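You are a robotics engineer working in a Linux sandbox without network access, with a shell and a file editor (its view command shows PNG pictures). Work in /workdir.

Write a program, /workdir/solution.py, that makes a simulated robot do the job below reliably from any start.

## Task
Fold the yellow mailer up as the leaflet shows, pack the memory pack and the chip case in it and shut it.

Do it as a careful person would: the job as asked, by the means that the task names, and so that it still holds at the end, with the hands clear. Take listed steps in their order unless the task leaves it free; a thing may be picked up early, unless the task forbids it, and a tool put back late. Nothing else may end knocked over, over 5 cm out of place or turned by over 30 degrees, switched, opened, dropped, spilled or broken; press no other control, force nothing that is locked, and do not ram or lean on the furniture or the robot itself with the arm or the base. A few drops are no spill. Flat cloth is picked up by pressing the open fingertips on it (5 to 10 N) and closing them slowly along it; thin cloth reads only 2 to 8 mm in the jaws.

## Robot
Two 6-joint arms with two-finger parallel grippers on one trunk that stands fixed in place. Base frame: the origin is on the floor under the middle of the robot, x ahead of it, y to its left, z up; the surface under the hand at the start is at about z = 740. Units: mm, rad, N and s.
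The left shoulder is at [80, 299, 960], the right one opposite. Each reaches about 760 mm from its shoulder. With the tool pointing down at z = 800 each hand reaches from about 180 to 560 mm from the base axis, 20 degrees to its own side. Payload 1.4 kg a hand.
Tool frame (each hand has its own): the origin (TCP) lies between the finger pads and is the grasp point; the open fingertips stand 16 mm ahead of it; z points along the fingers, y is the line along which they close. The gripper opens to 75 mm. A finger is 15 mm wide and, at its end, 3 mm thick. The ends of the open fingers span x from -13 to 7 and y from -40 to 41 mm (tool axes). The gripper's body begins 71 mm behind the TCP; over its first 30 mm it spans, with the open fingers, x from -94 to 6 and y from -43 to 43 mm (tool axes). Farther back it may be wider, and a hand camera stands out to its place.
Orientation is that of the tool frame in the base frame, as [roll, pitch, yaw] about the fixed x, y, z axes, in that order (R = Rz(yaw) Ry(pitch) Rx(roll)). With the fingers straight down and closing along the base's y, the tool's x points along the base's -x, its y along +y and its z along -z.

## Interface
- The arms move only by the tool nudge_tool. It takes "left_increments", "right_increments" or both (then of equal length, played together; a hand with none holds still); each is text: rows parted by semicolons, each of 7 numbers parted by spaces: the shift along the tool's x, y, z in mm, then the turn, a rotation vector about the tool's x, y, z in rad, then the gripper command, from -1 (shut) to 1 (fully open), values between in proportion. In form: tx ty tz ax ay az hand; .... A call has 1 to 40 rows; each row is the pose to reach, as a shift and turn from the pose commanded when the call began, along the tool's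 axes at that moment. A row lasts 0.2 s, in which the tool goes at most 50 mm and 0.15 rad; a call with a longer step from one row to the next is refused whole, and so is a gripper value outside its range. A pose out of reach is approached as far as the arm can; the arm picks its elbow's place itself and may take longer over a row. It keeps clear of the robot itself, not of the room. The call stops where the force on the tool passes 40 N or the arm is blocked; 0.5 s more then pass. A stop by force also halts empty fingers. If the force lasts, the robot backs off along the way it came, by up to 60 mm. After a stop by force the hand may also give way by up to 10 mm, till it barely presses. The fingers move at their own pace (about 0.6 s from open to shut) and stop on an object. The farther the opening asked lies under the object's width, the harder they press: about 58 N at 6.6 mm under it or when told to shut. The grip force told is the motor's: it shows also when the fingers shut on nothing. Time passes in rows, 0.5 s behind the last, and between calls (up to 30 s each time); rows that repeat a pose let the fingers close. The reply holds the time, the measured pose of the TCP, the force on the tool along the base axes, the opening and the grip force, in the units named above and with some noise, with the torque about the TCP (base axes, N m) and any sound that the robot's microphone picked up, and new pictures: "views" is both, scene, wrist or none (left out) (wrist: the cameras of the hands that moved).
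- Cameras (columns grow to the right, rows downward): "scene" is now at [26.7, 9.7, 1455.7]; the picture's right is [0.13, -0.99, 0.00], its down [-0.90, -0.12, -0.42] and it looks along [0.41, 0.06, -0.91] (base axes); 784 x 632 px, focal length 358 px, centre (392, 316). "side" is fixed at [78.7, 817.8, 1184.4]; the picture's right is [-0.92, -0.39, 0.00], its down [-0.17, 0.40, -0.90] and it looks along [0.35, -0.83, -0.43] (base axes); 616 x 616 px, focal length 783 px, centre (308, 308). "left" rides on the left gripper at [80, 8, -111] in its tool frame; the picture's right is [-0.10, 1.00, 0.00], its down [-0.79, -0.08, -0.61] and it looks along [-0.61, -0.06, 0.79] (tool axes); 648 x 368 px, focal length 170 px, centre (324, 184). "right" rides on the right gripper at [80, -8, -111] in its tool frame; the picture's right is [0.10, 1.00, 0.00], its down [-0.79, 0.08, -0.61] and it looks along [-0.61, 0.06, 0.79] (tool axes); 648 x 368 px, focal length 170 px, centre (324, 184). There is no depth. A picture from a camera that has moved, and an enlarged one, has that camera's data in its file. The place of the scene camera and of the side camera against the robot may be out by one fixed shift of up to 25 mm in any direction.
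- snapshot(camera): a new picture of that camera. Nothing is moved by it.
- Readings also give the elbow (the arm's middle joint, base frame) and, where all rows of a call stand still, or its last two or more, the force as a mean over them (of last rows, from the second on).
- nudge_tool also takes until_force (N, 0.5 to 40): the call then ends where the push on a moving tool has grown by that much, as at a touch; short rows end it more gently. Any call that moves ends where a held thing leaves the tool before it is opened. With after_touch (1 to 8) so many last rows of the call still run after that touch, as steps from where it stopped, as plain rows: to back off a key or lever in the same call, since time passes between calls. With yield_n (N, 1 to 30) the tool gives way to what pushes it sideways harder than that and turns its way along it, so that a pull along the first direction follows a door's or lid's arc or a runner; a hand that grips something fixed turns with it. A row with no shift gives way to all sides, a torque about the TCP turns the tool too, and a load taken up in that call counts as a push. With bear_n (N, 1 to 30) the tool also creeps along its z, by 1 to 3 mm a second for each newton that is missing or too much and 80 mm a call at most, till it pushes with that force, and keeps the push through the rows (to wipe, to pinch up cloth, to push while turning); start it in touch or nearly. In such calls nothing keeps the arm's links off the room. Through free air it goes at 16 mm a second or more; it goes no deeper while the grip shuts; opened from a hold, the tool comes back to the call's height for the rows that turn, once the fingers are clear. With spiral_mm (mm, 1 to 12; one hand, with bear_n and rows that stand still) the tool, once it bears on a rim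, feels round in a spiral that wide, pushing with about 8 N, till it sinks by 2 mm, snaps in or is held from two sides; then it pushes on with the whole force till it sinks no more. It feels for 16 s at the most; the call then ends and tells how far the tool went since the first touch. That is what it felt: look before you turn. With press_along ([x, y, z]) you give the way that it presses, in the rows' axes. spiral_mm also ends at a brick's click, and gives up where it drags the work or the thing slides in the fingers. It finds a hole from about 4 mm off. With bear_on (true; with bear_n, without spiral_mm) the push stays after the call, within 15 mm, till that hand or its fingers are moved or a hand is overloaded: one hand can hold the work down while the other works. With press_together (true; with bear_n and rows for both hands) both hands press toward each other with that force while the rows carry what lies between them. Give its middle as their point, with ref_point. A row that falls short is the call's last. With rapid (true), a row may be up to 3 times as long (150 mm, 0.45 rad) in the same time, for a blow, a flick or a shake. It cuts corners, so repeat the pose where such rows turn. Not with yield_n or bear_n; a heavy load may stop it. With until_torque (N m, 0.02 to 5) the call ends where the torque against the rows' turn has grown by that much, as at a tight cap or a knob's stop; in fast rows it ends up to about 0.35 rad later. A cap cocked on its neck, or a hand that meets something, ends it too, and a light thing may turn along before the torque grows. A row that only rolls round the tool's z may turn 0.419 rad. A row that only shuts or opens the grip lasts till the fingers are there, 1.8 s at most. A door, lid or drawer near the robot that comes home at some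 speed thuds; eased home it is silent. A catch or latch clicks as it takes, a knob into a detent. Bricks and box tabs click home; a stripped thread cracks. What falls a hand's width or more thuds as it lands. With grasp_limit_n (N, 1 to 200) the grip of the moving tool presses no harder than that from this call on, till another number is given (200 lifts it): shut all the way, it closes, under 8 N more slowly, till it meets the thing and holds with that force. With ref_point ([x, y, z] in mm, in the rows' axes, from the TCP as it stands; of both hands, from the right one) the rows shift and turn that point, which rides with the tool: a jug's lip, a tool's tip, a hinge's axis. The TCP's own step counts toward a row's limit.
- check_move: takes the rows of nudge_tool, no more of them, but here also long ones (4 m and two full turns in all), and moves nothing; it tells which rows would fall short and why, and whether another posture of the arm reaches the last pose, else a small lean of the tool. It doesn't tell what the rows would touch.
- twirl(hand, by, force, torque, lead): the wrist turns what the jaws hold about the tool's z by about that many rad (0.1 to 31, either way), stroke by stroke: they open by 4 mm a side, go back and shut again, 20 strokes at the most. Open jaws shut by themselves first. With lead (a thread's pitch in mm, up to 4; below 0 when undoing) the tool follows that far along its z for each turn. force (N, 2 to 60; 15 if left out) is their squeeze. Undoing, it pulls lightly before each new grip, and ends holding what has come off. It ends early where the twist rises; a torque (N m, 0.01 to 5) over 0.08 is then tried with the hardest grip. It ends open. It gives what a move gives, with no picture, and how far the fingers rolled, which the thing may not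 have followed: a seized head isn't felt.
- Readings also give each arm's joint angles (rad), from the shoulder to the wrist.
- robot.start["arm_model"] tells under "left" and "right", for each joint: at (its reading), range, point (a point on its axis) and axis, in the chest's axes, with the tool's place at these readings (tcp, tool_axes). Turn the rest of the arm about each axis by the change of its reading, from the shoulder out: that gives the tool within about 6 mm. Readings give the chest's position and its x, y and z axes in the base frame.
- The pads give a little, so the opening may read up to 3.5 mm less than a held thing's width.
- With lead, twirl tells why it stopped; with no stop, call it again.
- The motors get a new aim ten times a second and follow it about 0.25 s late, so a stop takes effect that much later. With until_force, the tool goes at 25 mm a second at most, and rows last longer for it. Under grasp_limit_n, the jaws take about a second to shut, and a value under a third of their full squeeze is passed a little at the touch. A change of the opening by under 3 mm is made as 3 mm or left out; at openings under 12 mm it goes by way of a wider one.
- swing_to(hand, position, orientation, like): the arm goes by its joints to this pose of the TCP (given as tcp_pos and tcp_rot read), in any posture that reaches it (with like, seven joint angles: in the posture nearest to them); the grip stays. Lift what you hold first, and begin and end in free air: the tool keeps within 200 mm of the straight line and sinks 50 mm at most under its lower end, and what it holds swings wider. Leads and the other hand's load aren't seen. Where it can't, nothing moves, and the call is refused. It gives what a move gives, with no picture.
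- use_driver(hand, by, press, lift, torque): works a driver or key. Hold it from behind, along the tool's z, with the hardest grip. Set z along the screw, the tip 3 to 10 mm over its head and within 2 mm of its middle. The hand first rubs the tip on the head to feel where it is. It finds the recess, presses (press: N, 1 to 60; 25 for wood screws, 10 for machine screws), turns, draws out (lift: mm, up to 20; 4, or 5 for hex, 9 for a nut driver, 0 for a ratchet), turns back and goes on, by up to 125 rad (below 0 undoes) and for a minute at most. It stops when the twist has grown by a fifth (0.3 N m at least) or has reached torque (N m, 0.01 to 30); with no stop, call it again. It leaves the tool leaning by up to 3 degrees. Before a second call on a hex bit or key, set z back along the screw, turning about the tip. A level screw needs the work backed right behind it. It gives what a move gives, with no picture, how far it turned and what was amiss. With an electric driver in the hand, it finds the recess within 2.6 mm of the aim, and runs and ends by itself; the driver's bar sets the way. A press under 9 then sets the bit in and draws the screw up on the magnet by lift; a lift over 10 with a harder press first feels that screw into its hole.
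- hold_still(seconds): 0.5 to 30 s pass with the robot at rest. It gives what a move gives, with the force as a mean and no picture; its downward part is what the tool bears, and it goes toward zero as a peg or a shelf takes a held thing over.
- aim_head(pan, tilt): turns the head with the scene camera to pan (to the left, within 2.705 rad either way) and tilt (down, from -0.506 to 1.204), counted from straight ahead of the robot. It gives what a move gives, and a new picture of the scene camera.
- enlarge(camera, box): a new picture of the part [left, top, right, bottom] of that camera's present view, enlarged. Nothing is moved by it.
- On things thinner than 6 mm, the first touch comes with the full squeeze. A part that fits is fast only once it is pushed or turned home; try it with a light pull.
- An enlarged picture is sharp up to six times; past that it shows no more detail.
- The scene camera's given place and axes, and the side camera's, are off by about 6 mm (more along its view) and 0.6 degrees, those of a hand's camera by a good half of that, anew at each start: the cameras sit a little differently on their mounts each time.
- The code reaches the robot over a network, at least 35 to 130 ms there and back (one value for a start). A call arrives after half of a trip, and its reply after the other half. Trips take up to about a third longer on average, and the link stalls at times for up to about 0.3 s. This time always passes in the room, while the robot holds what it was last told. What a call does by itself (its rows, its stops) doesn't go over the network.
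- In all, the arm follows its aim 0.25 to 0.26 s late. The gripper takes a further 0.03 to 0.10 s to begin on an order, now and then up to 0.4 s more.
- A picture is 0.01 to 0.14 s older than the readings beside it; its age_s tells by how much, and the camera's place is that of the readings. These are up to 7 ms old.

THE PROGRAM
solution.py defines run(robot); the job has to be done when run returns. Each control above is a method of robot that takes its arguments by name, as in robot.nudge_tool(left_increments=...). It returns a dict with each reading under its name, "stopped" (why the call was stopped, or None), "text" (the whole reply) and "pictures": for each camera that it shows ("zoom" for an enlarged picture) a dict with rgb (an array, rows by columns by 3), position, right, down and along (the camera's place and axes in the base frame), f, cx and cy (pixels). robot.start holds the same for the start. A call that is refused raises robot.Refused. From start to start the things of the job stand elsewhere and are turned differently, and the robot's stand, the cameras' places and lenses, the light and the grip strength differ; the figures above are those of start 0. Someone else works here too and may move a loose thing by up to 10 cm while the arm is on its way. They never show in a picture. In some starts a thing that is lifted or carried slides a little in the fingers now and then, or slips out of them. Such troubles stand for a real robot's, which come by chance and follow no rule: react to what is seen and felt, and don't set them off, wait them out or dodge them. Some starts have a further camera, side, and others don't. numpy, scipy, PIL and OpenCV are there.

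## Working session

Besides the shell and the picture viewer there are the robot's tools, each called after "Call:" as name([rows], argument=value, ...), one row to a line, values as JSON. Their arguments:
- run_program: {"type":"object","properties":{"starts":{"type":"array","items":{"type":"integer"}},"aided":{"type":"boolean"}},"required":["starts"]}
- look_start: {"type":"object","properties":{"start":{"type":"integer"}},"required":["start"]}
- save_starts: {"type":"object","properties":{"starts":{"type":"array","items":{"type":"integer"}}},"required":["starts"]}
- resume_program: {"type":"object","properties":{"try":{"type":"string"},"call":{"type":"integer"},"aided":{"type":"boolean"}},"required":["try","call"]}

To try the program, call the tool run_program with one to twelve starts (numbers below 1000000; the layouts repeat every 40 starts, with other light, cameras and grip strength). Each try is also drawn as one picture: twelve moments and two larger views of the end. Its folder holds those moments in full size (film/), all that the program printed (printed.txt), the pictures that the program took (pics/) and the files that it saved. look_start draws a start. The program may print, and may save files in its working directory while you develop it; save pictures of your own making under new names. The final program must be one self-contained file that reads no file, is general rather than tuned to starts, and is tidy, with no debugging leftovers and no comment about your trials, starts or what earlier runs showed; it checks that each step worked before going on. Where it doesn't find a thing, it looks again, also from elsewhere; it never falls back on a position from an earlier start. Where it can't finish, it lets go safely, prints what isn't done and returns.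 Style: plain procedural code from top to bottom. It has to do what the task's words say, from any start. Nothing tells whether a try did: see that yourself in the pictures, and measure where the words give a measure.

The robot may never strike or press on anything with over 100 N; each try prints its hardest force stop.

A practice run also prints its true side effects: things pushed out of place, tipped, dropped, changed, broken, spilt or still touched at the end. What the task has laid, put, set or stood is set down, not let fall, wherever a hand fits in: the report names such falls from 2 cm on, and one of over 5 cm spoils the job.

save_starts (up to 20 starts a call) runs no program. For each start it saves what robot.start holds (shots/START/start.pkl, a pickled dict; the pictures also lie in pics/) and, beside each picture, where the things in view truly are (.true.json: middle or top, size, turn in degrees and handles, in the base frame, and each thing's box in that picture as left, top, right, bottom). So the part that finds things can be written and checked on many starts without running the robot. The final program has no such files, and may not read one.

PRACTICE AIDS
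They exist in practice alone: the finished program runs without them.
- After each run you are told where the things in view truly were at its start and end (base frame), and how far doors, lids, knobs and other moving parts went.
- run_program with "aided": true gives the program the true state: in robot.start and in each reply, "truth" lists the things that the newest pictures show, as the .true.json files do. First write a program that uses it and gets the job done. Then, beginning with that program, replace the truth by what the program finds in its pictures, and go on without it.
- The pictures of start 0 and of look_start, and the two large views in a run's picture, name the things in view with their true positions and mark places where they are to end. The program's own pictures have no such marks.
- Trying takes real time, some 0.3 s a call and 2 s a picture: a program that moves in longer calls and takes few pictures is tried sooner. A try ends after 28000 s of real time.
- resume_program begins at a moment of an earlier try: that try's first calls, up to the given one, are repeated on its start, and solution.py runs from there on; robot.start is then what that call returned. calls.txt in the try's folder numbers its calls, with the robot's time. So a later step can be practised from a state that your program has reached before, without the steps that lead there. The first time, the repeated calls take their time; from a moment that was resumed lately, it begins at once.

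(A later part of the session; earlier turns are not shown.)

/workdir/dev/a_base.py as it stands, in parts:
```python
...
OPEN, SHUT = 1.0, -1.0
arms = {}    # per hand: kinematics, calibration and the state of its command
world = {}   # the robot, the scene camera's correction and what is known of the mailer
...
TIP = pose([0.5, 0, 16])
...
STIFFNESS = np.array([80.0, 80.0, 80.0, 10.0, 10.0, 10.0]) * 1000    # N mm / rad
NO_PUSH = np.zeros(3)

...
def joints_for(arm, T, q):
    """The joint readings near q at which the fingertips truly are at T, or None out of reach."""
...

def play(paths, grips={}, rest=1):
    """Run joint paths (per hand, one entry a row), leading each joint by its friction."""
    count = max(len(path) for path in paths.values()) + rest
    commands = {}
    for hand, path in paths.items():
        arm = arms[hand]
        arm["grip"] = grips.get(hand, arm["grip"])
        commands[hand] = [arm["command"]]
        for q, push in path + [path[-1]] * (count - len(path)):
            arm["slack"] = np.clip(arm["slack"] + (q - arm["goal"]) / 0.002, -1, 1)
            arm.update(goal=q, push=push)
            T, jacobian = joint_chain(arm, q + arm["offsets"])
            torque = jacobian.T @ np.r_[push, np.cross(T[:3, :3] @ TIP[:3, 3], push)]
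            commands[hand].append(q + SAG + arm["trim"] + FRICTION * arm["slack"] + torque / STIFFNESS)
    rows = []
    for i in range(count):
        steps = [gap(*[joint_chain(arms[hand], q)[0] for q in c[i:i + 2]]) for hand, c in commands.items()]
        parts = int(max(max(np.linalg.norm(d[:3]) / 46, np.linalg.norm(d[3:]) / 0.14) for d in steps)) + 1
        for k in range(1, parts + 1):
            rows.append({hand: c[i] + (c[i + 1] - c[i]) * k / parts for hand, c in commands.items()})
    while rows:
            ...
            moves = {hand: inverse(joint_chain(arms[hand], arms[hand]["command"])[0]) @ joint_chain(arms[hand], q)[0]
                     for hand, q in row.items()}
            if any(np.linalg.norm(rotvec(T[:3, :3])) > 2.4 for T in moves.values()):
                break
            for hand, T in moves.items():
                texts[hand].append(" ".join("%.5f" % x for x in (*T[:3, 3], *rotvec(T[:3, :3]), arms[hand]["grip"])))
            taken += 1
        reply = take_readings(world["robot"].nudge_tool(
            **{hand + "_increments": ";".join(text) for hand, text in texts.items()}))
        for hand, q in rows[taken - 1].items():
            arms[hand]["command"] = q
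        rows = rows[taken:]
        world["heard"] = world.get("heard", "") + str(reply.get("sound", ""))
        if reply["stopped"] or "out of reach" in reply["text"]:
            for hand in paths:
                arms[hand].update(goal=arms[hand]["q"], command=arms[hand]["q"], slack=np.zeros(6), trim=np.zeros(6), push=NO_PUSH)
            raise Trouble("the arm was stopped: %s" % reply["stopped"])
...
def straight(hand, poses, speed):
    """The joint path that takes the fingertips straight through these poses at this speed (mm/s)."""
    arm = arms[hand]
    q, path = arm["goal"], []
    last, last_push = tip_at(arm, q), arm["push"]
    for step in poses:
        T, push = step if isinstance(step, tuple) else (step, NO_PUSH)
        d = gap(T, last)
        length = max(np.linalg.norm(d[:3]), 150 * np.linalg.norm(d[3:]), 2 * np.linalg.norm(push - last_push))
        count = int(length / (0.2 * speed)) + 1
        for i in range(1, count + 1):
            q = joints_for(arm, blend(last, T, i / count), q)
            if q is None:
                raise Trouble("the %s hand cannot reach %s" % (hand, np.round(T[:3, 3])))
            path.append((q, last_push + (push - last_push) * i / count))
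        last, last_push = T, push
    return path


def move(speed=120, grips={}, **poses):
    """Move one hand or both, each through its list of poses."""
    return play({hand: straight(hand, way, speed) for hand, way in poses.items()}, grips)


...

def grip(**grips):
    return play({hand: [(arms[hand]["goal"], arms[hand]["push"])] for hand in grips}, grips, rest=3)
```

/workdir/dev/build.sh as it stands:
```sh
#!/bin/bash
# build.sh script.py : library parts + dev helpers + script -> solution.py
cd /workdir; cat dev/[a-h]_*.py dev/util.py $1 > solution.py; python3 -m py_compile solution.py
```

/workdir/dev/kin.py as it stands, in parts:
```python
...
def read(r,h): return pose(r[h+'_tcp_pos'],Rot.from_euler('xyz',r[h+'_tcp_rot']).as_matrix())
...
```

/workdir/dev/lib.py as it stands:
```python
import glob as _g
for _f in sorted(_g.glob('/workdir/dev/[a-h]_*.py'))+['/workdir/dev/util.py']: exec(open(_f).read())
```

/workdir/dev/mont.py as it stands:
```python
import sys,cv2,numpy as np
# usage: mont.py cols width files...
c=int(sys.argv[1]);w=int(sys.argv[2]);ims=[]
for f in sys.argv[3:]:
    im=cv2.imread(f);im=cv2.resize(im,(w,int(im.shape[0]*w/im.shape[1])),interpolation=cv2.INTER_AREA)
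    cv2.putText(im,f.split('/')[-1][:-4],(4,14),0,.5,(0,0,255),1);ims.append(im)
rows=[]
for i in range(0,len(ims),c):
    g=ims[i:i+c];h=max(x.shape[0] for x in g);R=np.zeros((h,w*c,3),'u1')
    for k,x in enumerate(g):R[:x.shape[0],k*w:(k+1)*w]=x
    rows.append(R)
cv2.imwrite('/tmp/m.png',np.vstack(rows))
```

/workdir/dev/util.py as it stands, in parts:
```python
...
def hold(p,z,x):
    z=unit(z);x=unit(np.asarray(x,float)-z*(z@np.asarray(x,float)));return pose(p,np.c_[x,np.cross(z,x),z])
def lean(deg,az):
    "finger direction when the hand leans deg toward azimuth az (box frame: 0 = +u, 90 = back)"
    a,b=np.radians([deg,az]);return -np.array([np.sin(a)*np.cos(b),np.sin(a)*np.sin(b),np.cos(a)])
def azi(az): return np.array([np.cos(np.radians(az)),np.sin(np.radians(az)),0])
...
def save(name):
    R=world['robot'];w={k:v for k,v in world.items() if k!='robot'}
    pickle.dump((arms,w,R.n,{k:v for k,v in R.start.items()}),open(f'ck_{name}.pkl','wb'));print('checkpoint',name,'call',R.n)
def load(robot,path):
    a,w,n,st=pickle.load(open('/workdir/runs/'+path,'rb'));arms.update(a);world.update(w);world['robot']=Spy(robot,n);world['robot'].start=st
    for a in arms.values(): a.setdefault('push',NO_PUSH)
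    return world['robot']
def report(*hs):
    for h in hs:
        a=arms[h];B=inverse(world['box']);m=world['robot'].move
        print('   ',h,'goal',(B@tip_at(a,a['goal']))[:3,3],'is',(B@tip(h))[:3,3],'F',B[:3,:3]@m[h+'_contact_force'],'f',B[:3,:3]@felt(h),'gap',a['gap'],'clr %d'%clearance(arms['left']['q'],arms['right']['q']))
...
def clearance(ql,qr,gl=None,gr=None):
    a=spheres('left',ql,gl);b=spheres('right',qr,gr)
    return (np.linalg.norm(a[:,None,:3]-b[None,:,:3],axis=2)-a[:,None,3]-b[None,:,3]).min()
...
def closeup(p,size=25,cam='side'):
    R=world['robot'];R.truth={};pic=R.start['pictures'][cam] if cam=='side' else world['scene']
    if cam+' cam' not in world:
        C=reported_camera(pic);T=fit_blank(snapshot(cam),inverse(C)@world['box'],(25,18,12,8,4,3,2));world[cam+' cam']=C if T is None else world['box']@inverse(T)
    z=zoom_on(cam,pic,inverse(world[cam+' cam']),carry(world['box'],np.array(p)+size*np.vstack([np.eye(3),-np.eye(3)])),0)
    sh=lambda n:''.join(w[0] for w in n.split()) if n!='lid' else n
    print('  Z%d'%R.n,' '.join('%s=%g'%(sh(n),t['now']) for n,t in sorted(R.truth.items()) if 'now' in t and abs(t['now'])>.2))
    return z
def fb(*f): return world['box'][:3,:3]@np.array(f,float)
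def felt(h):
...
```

Call:
resume_program(try="021_start3", call=74, aided=true)

```text
start 3: the program ran to its end; ended at 230 s after 41 calls; force stops 0; side effects: mailer front is still touched; picture: runs/025_start3/film.png
truly, at the start (base frame, mm): yellow mailer middle [456.0, -36.0, 741.0], turned -83.0 degrees; memory pack middle [476.0, 263.0, 748.0], turned 97.0 degrees; yellow mailer inside top [460.0, -35.0, 743.0], turned -83.0 degrees; chip case middle [499.0, -374.0, 748.0], turned 36.0 degrees; yellow mailer left inner wall middle [434.0, 148.0, 741.0], turned to -0.0 degrees (shut 90.0, open 0.0); yellow mailer right inner wall middle [479.0, -220.0, 741.0], turned to -0.0 degrees (shut 90.0, open 0.0)
truly, at the end (base frame, mm): yellow mailer middle [457.0, -36.0, 742.0], turned -83.0 degrees; memory pack middle [476.0, 263.0, 748.0], turned 97.0 degrees; yellow mailer inside top [460.0, -35.0, 743.0], turned -83.0 degrees; chip case middle [499.0, -374.0, 748.0], turned 36.0 degrees; yellow mailer right front ear middle [391.0, -155.0, 742.0], turned to 0.1 degrees (shut 90.0, open 0.0); yellow mailer front wall middle [376.0, -46.0, 741.0], turned to 0.0 degrees (shut 90.0, open 0.0); yellow mailer left front ear middle [366.0, 44.0, 764.0], turned to 83.6 degrees (shut 90.0, open 0.0); yellow mailer left wall top middle [438.0, 116.0, 742.0], turned to 0.1 degrees (shut 90.0, open 0.0); yellow mailer left inner wall middle [434.0, 148.0, 742.0], turned to -0.0 degrees (shut 90.0, open 0.0); yellow mailer left outer wall middle [442.0, 84.0, 742.0], turned to -0.0 degrees (shut 90.0, open 0.0); yellow mailer right outer wall middle [471.0, -155.0, 742.0], turned to 0.0 degrees (shut 90.0, open 0.0); yellow mailer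 right wall top middle [475.0, -188.0, 742.0], turned to 0.1 degrees (shut 90.0, open 0.0); yellow mailer right inner wall middle [479.0, -220.0, 742.0], turned to -0.0 degrees (shut 90.0, open 0.0); yellow mailer left back ear middle [522.0, 83.0, 742.0], turned to 0.1 degrees (shut 90.0, open 0.0); yellow mailer right back ear middle [549.0, -135.0, 742.0], turned to -0.0 degrees (shut 90.0, open 0.0); yellow mailer back wall middle [537.0, -26.0, 742.0], turned to -0.0 degrees (shut 90.0, open 0.0)
truly, parts that move: yellow mailer left inner wall turns from 90 (shut) to 0 (open) degrees: -0 at the start, -0 to -0 on the way, -0 at the end; yellow mailer right inner wall turns from 90 (shut) to 0 (open) degrees: -0 at the start, -0 to -0 on the way, -0 at the end; yellow mailer front wall turns from 90 (shut) to 0 (open) degrees: 0 at the start, 0 to 0 on the way, 0 at the end; yellow mailer left front ear turns from 90 (shut) to 0 (open) degrees: 10.5 at the start, 10.5 to 160 on the way, 83.6 at the end; yellow mailer left wall top turns from 90 (shut) to 0 (open) degrees: 0.1 at the start, 0.1 to 0.1 on the way, 0.1 at the end; yellow mailer left outer wall turns from 90 (shut) to 0 (open) degrees: 0 at the start, 0 to 0 on the way, -0 at the end; yellow mailer right front ear turns from 90 (shut) to 0 (open) degrees: 0 at the start, 0 to 0.1 on the way, 0.1 at the end; yellow mailer right outer wall turns from 90 (shut) to 0 (open) degrees: 0 at the start, 0 to 0 on the way, 0 at the end
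    right goal [ 55. -85.   2.] is [ 56.8 -86.4  -0. ] F [ 0.5  0.5 17.6] f [ -0.3  -0.2 -15.1] gap 0.0 clr 149
    left goal [-118.  -75.   28.] is [-121.9  -74.    29.4] F [-6.8 -6.   0.4] f [ 1.6 -0.4  0.5] gap 0.0 clr 131
  Z79 lfe=47.2
  Z81 lfe=20
    left goal [-102.5  -75.    29.6] is [-121.7  -74.1   29.4] F [-8.5 -6.2  4.4] f [ 3.4 -0.9 -1.9] gap 0.0 clr 144
  Z84 lfe=45.8
  Z86 lfe=21.8
    left goal [-91.5 -75.   33. ] is [-107.2  -77.7   33.5] F [-6.3 -5.7  3.1] f [ 2.8 -0.2 -1.1] gap 0.0 clr 131
  Z89 lfe=68
  Z91 lfe=73.2
  Z93 lfe=41.7
  Z95 lfe=41.7
    left goal [-80.  -75.   32.4] is [-86.3 -75.9  31.6] F [-7.1 -6.4  0.4] f [ 0.6 -0.4  0.9] gap 0.0 clr 115
  Z98 lfe=95.4
  Z100 lfe=47.9
    left goal [-69.4 -75.   27.9] is [-76.  -76.   28.3] F [-7.7 -7.2  2.4] f [ 0.8 -0.4 -0.4] gap 0.0 clr 105
  Z103 lfe=115.2
  Z105 lfe=59.2
    left goal [-60.9 -75.   20. ] is [-66.7 -76.3  20.1] F [-7.3 -5.2  2. ] f [ 0.9 -0.  -0.3] gap 0.0 clr 94
  Z108 lfe=138
  Z110 lfe=71.4
    left goal [-55.7 -75.    9.7] is [-58.4 -76.1  11.6] F [-7.6 -6.7  3.2] f [ 0.9  0.1 -1.6] gap 0.0 clr 85
  Z113 lfe=160
  Z115 lfe=83.6
checkpoint a call 115
```

```bash
cd /workdir
cat > dev/x2.py <<'E'
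def run(robot):
    robot=load(robot,'025_start3/ck_a.pkl');B=world['box']
    R=lambda u,z,ln=0:B@hold([-u,-75,z],lean(ln,180),azi(-90))
    Z=lambda:closeup([-110,-75,15],40)
    def arc(a,r=33,off=4,ln=10): a=np.radians(a);return R(87.5+r*np.cos(a)+off*np.sin(a),r*np.sin(a)-off*np.cos(a),ln)
    for a,t in((130,0),(130,0),(130,30),(130,120),(170,0),(170,5),(170,10),(170,30),(170,120)):
        move(60,left=[arc(b) for b in np.linspace(60,a,5)])
        for _ in range(4):
            if t>0: robot.hold_still(seconds=min(t,30));t-=30
        Z()
        move(80,left=[arc(b) for b in np.linspace(a,55,4)]);Z()
    for _ in range(3): robot.hold_still(seconds=30);Z()
E
bash dev/build.sh dev/x2.py
```

```text
(no output)
```

Call:
resume_program(try="025_start3", call=115, aided=true)

```text
start 3: the program ran to its end; ended at 684 s after 54 calls; force stops 0; side effects: mailer front is still touched; picture: runs/026_start3/film.png
truly, at the start (base frame, mm): yellow mailer middle [456.0, -36.0, 741.0], turned -83.0 degrees; memory pack middle [476.0, 263.0, 748.0], turned 97.0 degrees; yellow mailer inside top [460.0, -35.0, 743.0], turned -83.0 degrees; chip case middle [499.0, -374.0, 748.0], turned 36.0 degrees; yellow mailer left inner wall middle [434.0, 148.0, 741.0], turned to -0.0 degrees (shut 90.0, open 0.0); yellow mailer right inner wall middle [479.0, -220.0, 741.0], turned to -0.0 degrees (shut 90.0, open 0.0)
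truly, at the end (base frame, mm): yellow mailer middle [456.0, -36.0, 742.0], turned -83.0 degrees; memory pack middle [476.0, 263.0, 748.0], turned 97.0 degrees; yellow mailer inside top [460.0, -35.0, 743.0], turned -83.0 degrees; chip case middle [499.0, -374.0, 748.0], turned 36.0 degrees; yellow mailer left front ear middle [367.0, 37.0, 764.0], turned to 101.1 degrees (shut 90.0, open 0.0); yellow mailer right front ear middle [391.0, -155.0, 742.0], turned to 0.1 degrees (shut 90.0, open 0.0); yellow mailer front wall middle [376.0, -46.0, 741.0], turned to 0.0 degrees (shut 90.0, open 0.0); yellow mailer left outer wall middle [442.0, 84.0, 742.0], turned to -0.0 degrees (shut 90.0, open 0.0); yellow mailer left wall top middle [438.0, 117.0, 742.0], turned to 0.0 degrees (shut 90.0, open 0.0); yellow mailer right outer wall middle [471.0, -155.0, 742.0], turned to 0.0 degrees (shut 90.0, open 0.0); yellow mailer left inner wall middle [434.0, 148.0, 742.0], turned to -0.0 degrees (shut 90.0, open 0.0); yellow mailer right wall top middle [475.0, -188.0, 742.0], turned to -0.0 degrees (shut 90.0, open 0.0); yellow mailer right inner wall middle [479.0, -220.0, 742.0], turned to -0.0 degrees (shut 90.0, open 0.0); yellow mailer left back ear middle [522.0, 83.0, 742.0], turned to 0.1 degrees (shut 90.0, open 0.0); yellow mailer right back ear middle [549.0, -135.0, 742.0], turned to 0.0 degrees (shut 90.0, open 0.0); yellow mailer back wall middle [537.0, -26.0, 742.0], turned to -0.0 degrees (shut 90.0, open 0.0)
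truly, parts that move: yellow mailer left inner wall turns from 90 (shut) to 0 (open) degrees: -0 at the start, -0 to -0 on the way, -0 at the end; yellow mailer right inner wall turns from 90 (shut) to 0 (open) degrees: -0 at the start, -0 to -0 on the way, -0 at the end; yellow mailer front wall turns from 90 (shut) to 0 (open) degrees: 0 at the start, 0 to 0 on the way, 0 at the end; yellow mailer left front ear turns from 90 (shut) to 0 (open) degrees: 10.5 at the start, 10.5 to 168.1 on the way, 101.1 at the end; yellow mailer left wall top turns from 90 (shut) to 0 (open) degrees: 0.1 at the start, 0 to 0.1 on the way, 0 at the end; yellow mailer left outer wall turns from 90 (shut) to 0 (open) degrees: 0 at the start, 0 to 0 on the way, -0 at the end; yellow mailer right front ear turns from 90 (shut) to 0 (open) degrees: 0 at the start, 0 to 0.1 on the way, 0.1 at the end; yellow mailer right outer wall turns from 90 (shut) to 0 (open) degrees: 0 at the start, 0 to 0 on the way, 0 at the end
  Z117 lfe=123.2
  Z119 lfe=83.7
  Z121 lfe=122.7
  Z123 lfe=83.7
  Z126 lfe=125
  Z128 lfe=83.7
  Z134 lfe=130
  Z136 lfe=83.7
  Z138 lfe=160.7
  Z140 lfe=88.3
  Z143 lfe=161.7
  Z145 lfe=96.2
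  Z148 lfe=163.2
  Z150 lfe=98
  Z153 lfe=163.1
  Z155 lfe=98.1
  Z161 lfe=168.1
  Z163 lfe=101.2
  Z165 lfe=101.1
  Z167 lfe=101.1
  Z169 lfe=101.1
```

```bash
cd /workdir
cat > /tmp/p.py <<'E'
exec(open('/workdir/dev/lib.py').read())
a,w,n,st=pickle.load(open('runs/015_start3/ck_cal.pkl','rb'));arms.update(a);B=w['box']
Q0=np.array([0.3, 0.6, 1.5, 0.8, 1.57, 0.0])
for cl in(180,0):
  ql=[joints_for(arms['left'],B@hold([-18,v,z],lean(0,0),azi(cl)),Q0) for v,z in((-113,0),(-80,30))]
  if ql[0] is None: print('none',cl);continue
  for ln in(20,35,45):
    for az in(0,30):
      o=[]
      for cam in(-90,-45,0,45,90,180):
        q=joints_for(arms['right'],B@hold([-10,40,2],lean(ln,az),azi(cam)),Q0)
        o.append('   -   ' if q is None else '%3d/%3d'%tuple(clearance(x,q,0,0) for x in ql))
      print(cl,ln,az,o)
E
python3 /tmp/p.py
```

```text
180 20 0 ['  2/-15', ' -4/-24', ' -5/-39', '-10/-38', '   -   ', ' 36/ -2']
180 20 30 ['   -   ', '   -   ', '   -   ', ' -6/-36', '   -   ', ' 32/  3']
180 35 0 ['  7/ -6', ' 28/  5', ' 15/ -7', '   -   ', '   -   ', ' 35/  8']
180 35 30 ['   -   ', '   -   ', '   -   ', '   -   ', '   -   ', '   -   ']
180 45 0 [' 15/  4', ' 42/  7', ' 31/ -8', '   -   ', '   -   ', ' 38/ 23']
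180 45 30 ['   -   ', '   -   ', '   -   ', '   -   ', '   -   ', '   -   ']
none 0
```

```bash
cd /workdir && python3 - <<'E'
s=open('dev/a_base.py').read()
s=s.replace("NO_PUSH = np.zeros(3)","NO_PUSH = np.zeros(6)")
s=s.replace("torque = jacobian.T @ np.r_[push, np.cross(T[:3, :3] @ TIP[:3, 3], push)]","torque = jacobian.T @ np.r_[push[:3], push[3:] + np.cross(T[:3, :3] @ TIP[:3, 3], push[:3])]")
s=s.replace("2 * np.linalg.norm(push - last_push))","2 * np.linalg.norm(push[:3] - last_push[:3]))")
s=s.replace("def play(paths, grips={}, rest=1):","def play(paths, grips={}, rest=1, **options):")
s=s.replace("for hand, text in texts.items()}))","for hand, text in texts.items()}, **options))")
s=s.replace("def grip(**grips):","def grip(force=200, **grips):").replace("grips, rest=3)","grips, rest=3, grasp_limit_n=force)")
open('dev/a_base.py','w').write(s)
s=open('dev/util.py').read()
s=s.replace("a.setdefault('push',NO_PUSH)","a['push']=np.r_[a.get('push',NO_PUSH),0,0,0][:6]")
s=s.replace("def fb(*f): return world['box'][:3,:3]@np.array(f,float)","def fb(*f,at=(0,0,0)): R=world['box'][:3,:3];return np.r_[R@np.array(f,float),R@np.cross(at,f)]")
open('dev/util.py','w').write(s)
E
cat > dev/x2.py <<'E'
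def run(robot):
    robot=load(robot,'015_start3/ck_cal.pkl');B=world['box']
    Z=lambda:closeup([-50,-85,15],45)
    def P(ph,z=0,g=75,vi=-38):
        a=np.radians(ph);d=np.array([0,-np.cos(a),np.sin(a)])*(g/2+1.5)
        return B@hold(np.array([-50,vi,1.4+z])+d,lean(ph,90),azi(180)),-d
    move(left=[P(-2,60)[0]],grips=dict(left=OPEN));move(left=[P(-2,8)[0]]);report('left')
    T,d=P(-2);move(30,left=[T,(T,fb(0,0,-16,at=d)+fb(0,0,-2,at=-d))]);report('left');Z()
    grip(12,left=SHUT);report('left');print(robot.move['left_finger_force']);Z()
    for ph in(1,4,8,12,16,22):
        T,d=P(ph,g=arms['left']['gap']);move(30,left=[(T,fb(0,0,-16,at=d)+fb(0,0,2,at=-d))]);report('left');Z()
    robot.hold_still(seconds=5);Z()
    grip(left=OPEN);Z();move(left=[P(22,30)[0]]);Z()
    save('a')
E
bash dev/build.sh dev/x2.py
```

```text
(no output)
```

Call:
resume_program(try="015_start3", call=53, aided=true)

```text
start 3: the program crashed; ended at 109 s after 15 calls; force stops 0; side effects: mailer is still touched; picture: runs/027_start3/film.png
truly, at the start (base frame, mm): yellow mailer middle [456.0, -36.0, 741.0], turned -83.0 degrees; memory pack middle [476.0, 263.0, 748.0], turned 97.0 degrees; yellow mailer inside top [460.0, -35.0, 743.0], turned -83.0 degrees; chip case middle [499.0, -374.0, 748.0], turned 36.0 degrees; yellow mailer left inner wall middle [434.0, 148.0, 741.0], turned to -0.0 degrees (shut 90.0, open 0.0); yellow mailer right inner wall middle [479.0, -220.0, 741.0], turned to -0.0 degrees (shut 90.0, open 0.0)
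truly, at the end (base frame, mm): yellow mailer middle [453.0, -37.0, 741.0], turned -83.0 degrees; memory pack middle [476.0, 263.0, 748.0], turned 97.0 degrees; yellow mailer inside top [457.0, -36.0, 743.0], turned -83.0 degrees; chip case middle [499.0, -374.0, 748.0], turned 36.0 degrees; yellow mailer front wall middle [373.0, -47.0, 742.0], turned to 0.7 degrees (shut 90.0, open 0.0); yellow mailer left front ear middle [361.0, 63.0, 742.0], turned to 0.2 degrees (shut 90.0, open 0.0); yellow mailer left outer wall middle [438.0, 83.0, 742.0], turned to 0.2 degrees (shut 90.0, open 0.0); yellow mailer right outer wall middle [468.0, -156.0, 742.0], turned to 0.2 degrees (shut 90.0, open 0.0); yellow mailer right wall top middle [473.0, -189.0, 742.0], turned to 0.1 degrees (shut 90.0, open 0.0); yellow mailer left wall top middle [434.0, 116.0, 742.0], turned to 0.1 degrees (shut 90.0, open 0.0); yellow mailer right front ear middle [388.0, -156.0, 742.0], turned to 0.0 degrees (shut 90.0, open 0.0); yellow mailer right inner wall middle [476.0, -220.0, 742.0], turned to -0.0 degrees (shut 90.0, open 0.0); yellow mailer left inner wall middle [430.0, 147.0, 742.0], turned to -0.0 degrees (shut 90.0, open 0.0); yellow mailer right back ear middle [546.0, -136.0, 742.0], turned to 0.0 degrees (shut 90.0, open 0.0); yellow mailer back wall middle [534.0, -26.0, 742.0], turned to -0.0 degrees (shut 90.0, open 0.0); yellow mailer left back ear middle [519.0, 82.0, 742.0], turned to 0.2 degrees (shut 90.0, open 0.0)
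truly, parts that move: yellow mailer left inner wall turns from 90 (shut) to 0 (open) degrees: -0 at the start, -0 to -0 on the way, -0 at the end; yellow mailer right inner wall turns from 90 (shut) to 0 (open) degrees: -0 at the start, -0 to -0 on the way, -0 at the end; yellow mailer right outer wall turns from 90 (shut) to 0 (open) degrees: -0 at the start, -0 to 0.2 on the way, 0.2 at the end; yellow mailer left outer wall turns from 90 (shut) to 0 (open) degrees: -0 at the start, -0 to 0.2 on the way, 0.2 at the end; yellow mailer right wall top turns from 90 (shut) to 0 (open) degrees: 0.1 at the start, 0.1 to 0.1 on the way, 0.1 at the end; yellow mailer left wall top turns from 90 (shut) to 0 (open) degrees: 0.1 at the start, 0.1 to 0.1 on the way, 0.1 at the end; yellow mailer right front ear turns from 90 (shut) to 0 (open) degrees: 0 at the start, 0 to 0 on the way, 0 at the end; yellow mailer left front ear turns from 90 (shut) to 0 (open) degrees: 0.1 at the start, 0.1 to 0.2 on the way, 0.2 at the end
    left goal [-50. -77.   8.] is [-50.7 -78.6   8.1] F [-0.2  1.2  2.4] f [-0.2 -0.   0.4] gap 75.0 clr 35
    left goal [-50. -77.   0.] is [-52.3 -80.4  -1.7] F [ 1.2  2.5 21.7] f [ -0.4  -1.8 -20. ] gap 75.0 clr 38
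  Z58 
    left goal [-50. -77.   0.] is [-52.3 -80.   -1.7] F [ 1.9  2.  21.9] f [ -0.4  -1.9 -19.8] gap 70.1 clr 38
11.5
  Z60 
    left goal [-50.  -74.5   2. ] is [-53.  -78.1   0.9] F [-4.7 -5.8 15.6] f [ -0.3  -2.5 -16.4] gap 69.9 clr 38
  Z62 fw=3.8
    left goal [-50.  -74.4   3.9] is [-52.9 -77.7   2.9] F [-5.  -6.5 13.6] f [ -0.3  -2.5 -16.1] gap 69.7 clr 39
  Z64 fw=7.5
    left goal [-50.  -74.    6.5] is [-52.6 -77.2   5.6] F [-6.1 -7.1 14.4] f [ -0.1  -2.6 -15.5] gap 69.5 clr 41
  Z66 fw=12.4
    left goal [-50.  -73.5   8.9] is [-51.  -70.6   5.4] F [-2.7 -2.8 13.5] f [  0.1  -2.8 -12.6] gap 42.9 clr 47
  Z68 fw=0.7
Traceback (most recent call last):
  File "solution.py", line 502, in run
    T,d=P(ph,g=arms['left']['gap']);move(30,left=[(T,fb(0,0,-16,at=d)+fb(0,0,2,at=-d))]);report('left');Z()
                                    ~~~~^^^^^^^^^^^^^^^^^^^^^^^^^^^^^^^^^^^^^^^^^^^^^^^^
  File "solution.py", line 229, in move
    return play({hand: straight(hand, way, speed) for hand, way in poses.items()}, grips)
                       ~~~~~~~~^^^^^^^^^^^^^^^^^^
  File "solution.py", line 221, in straight
    raise Trouble("the %s hand cannot reach %s" % (hand, np.round(T[:3, 3])))
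<run_path>.Trouble: the left hand cannot reach [391.   7. 749.]
```

```bash
cd /workdir/runs/027*/pics && python3 /workdir/dev/mont.py 3 560 $(ls *zoom.png)
```

```text
(no output)
```

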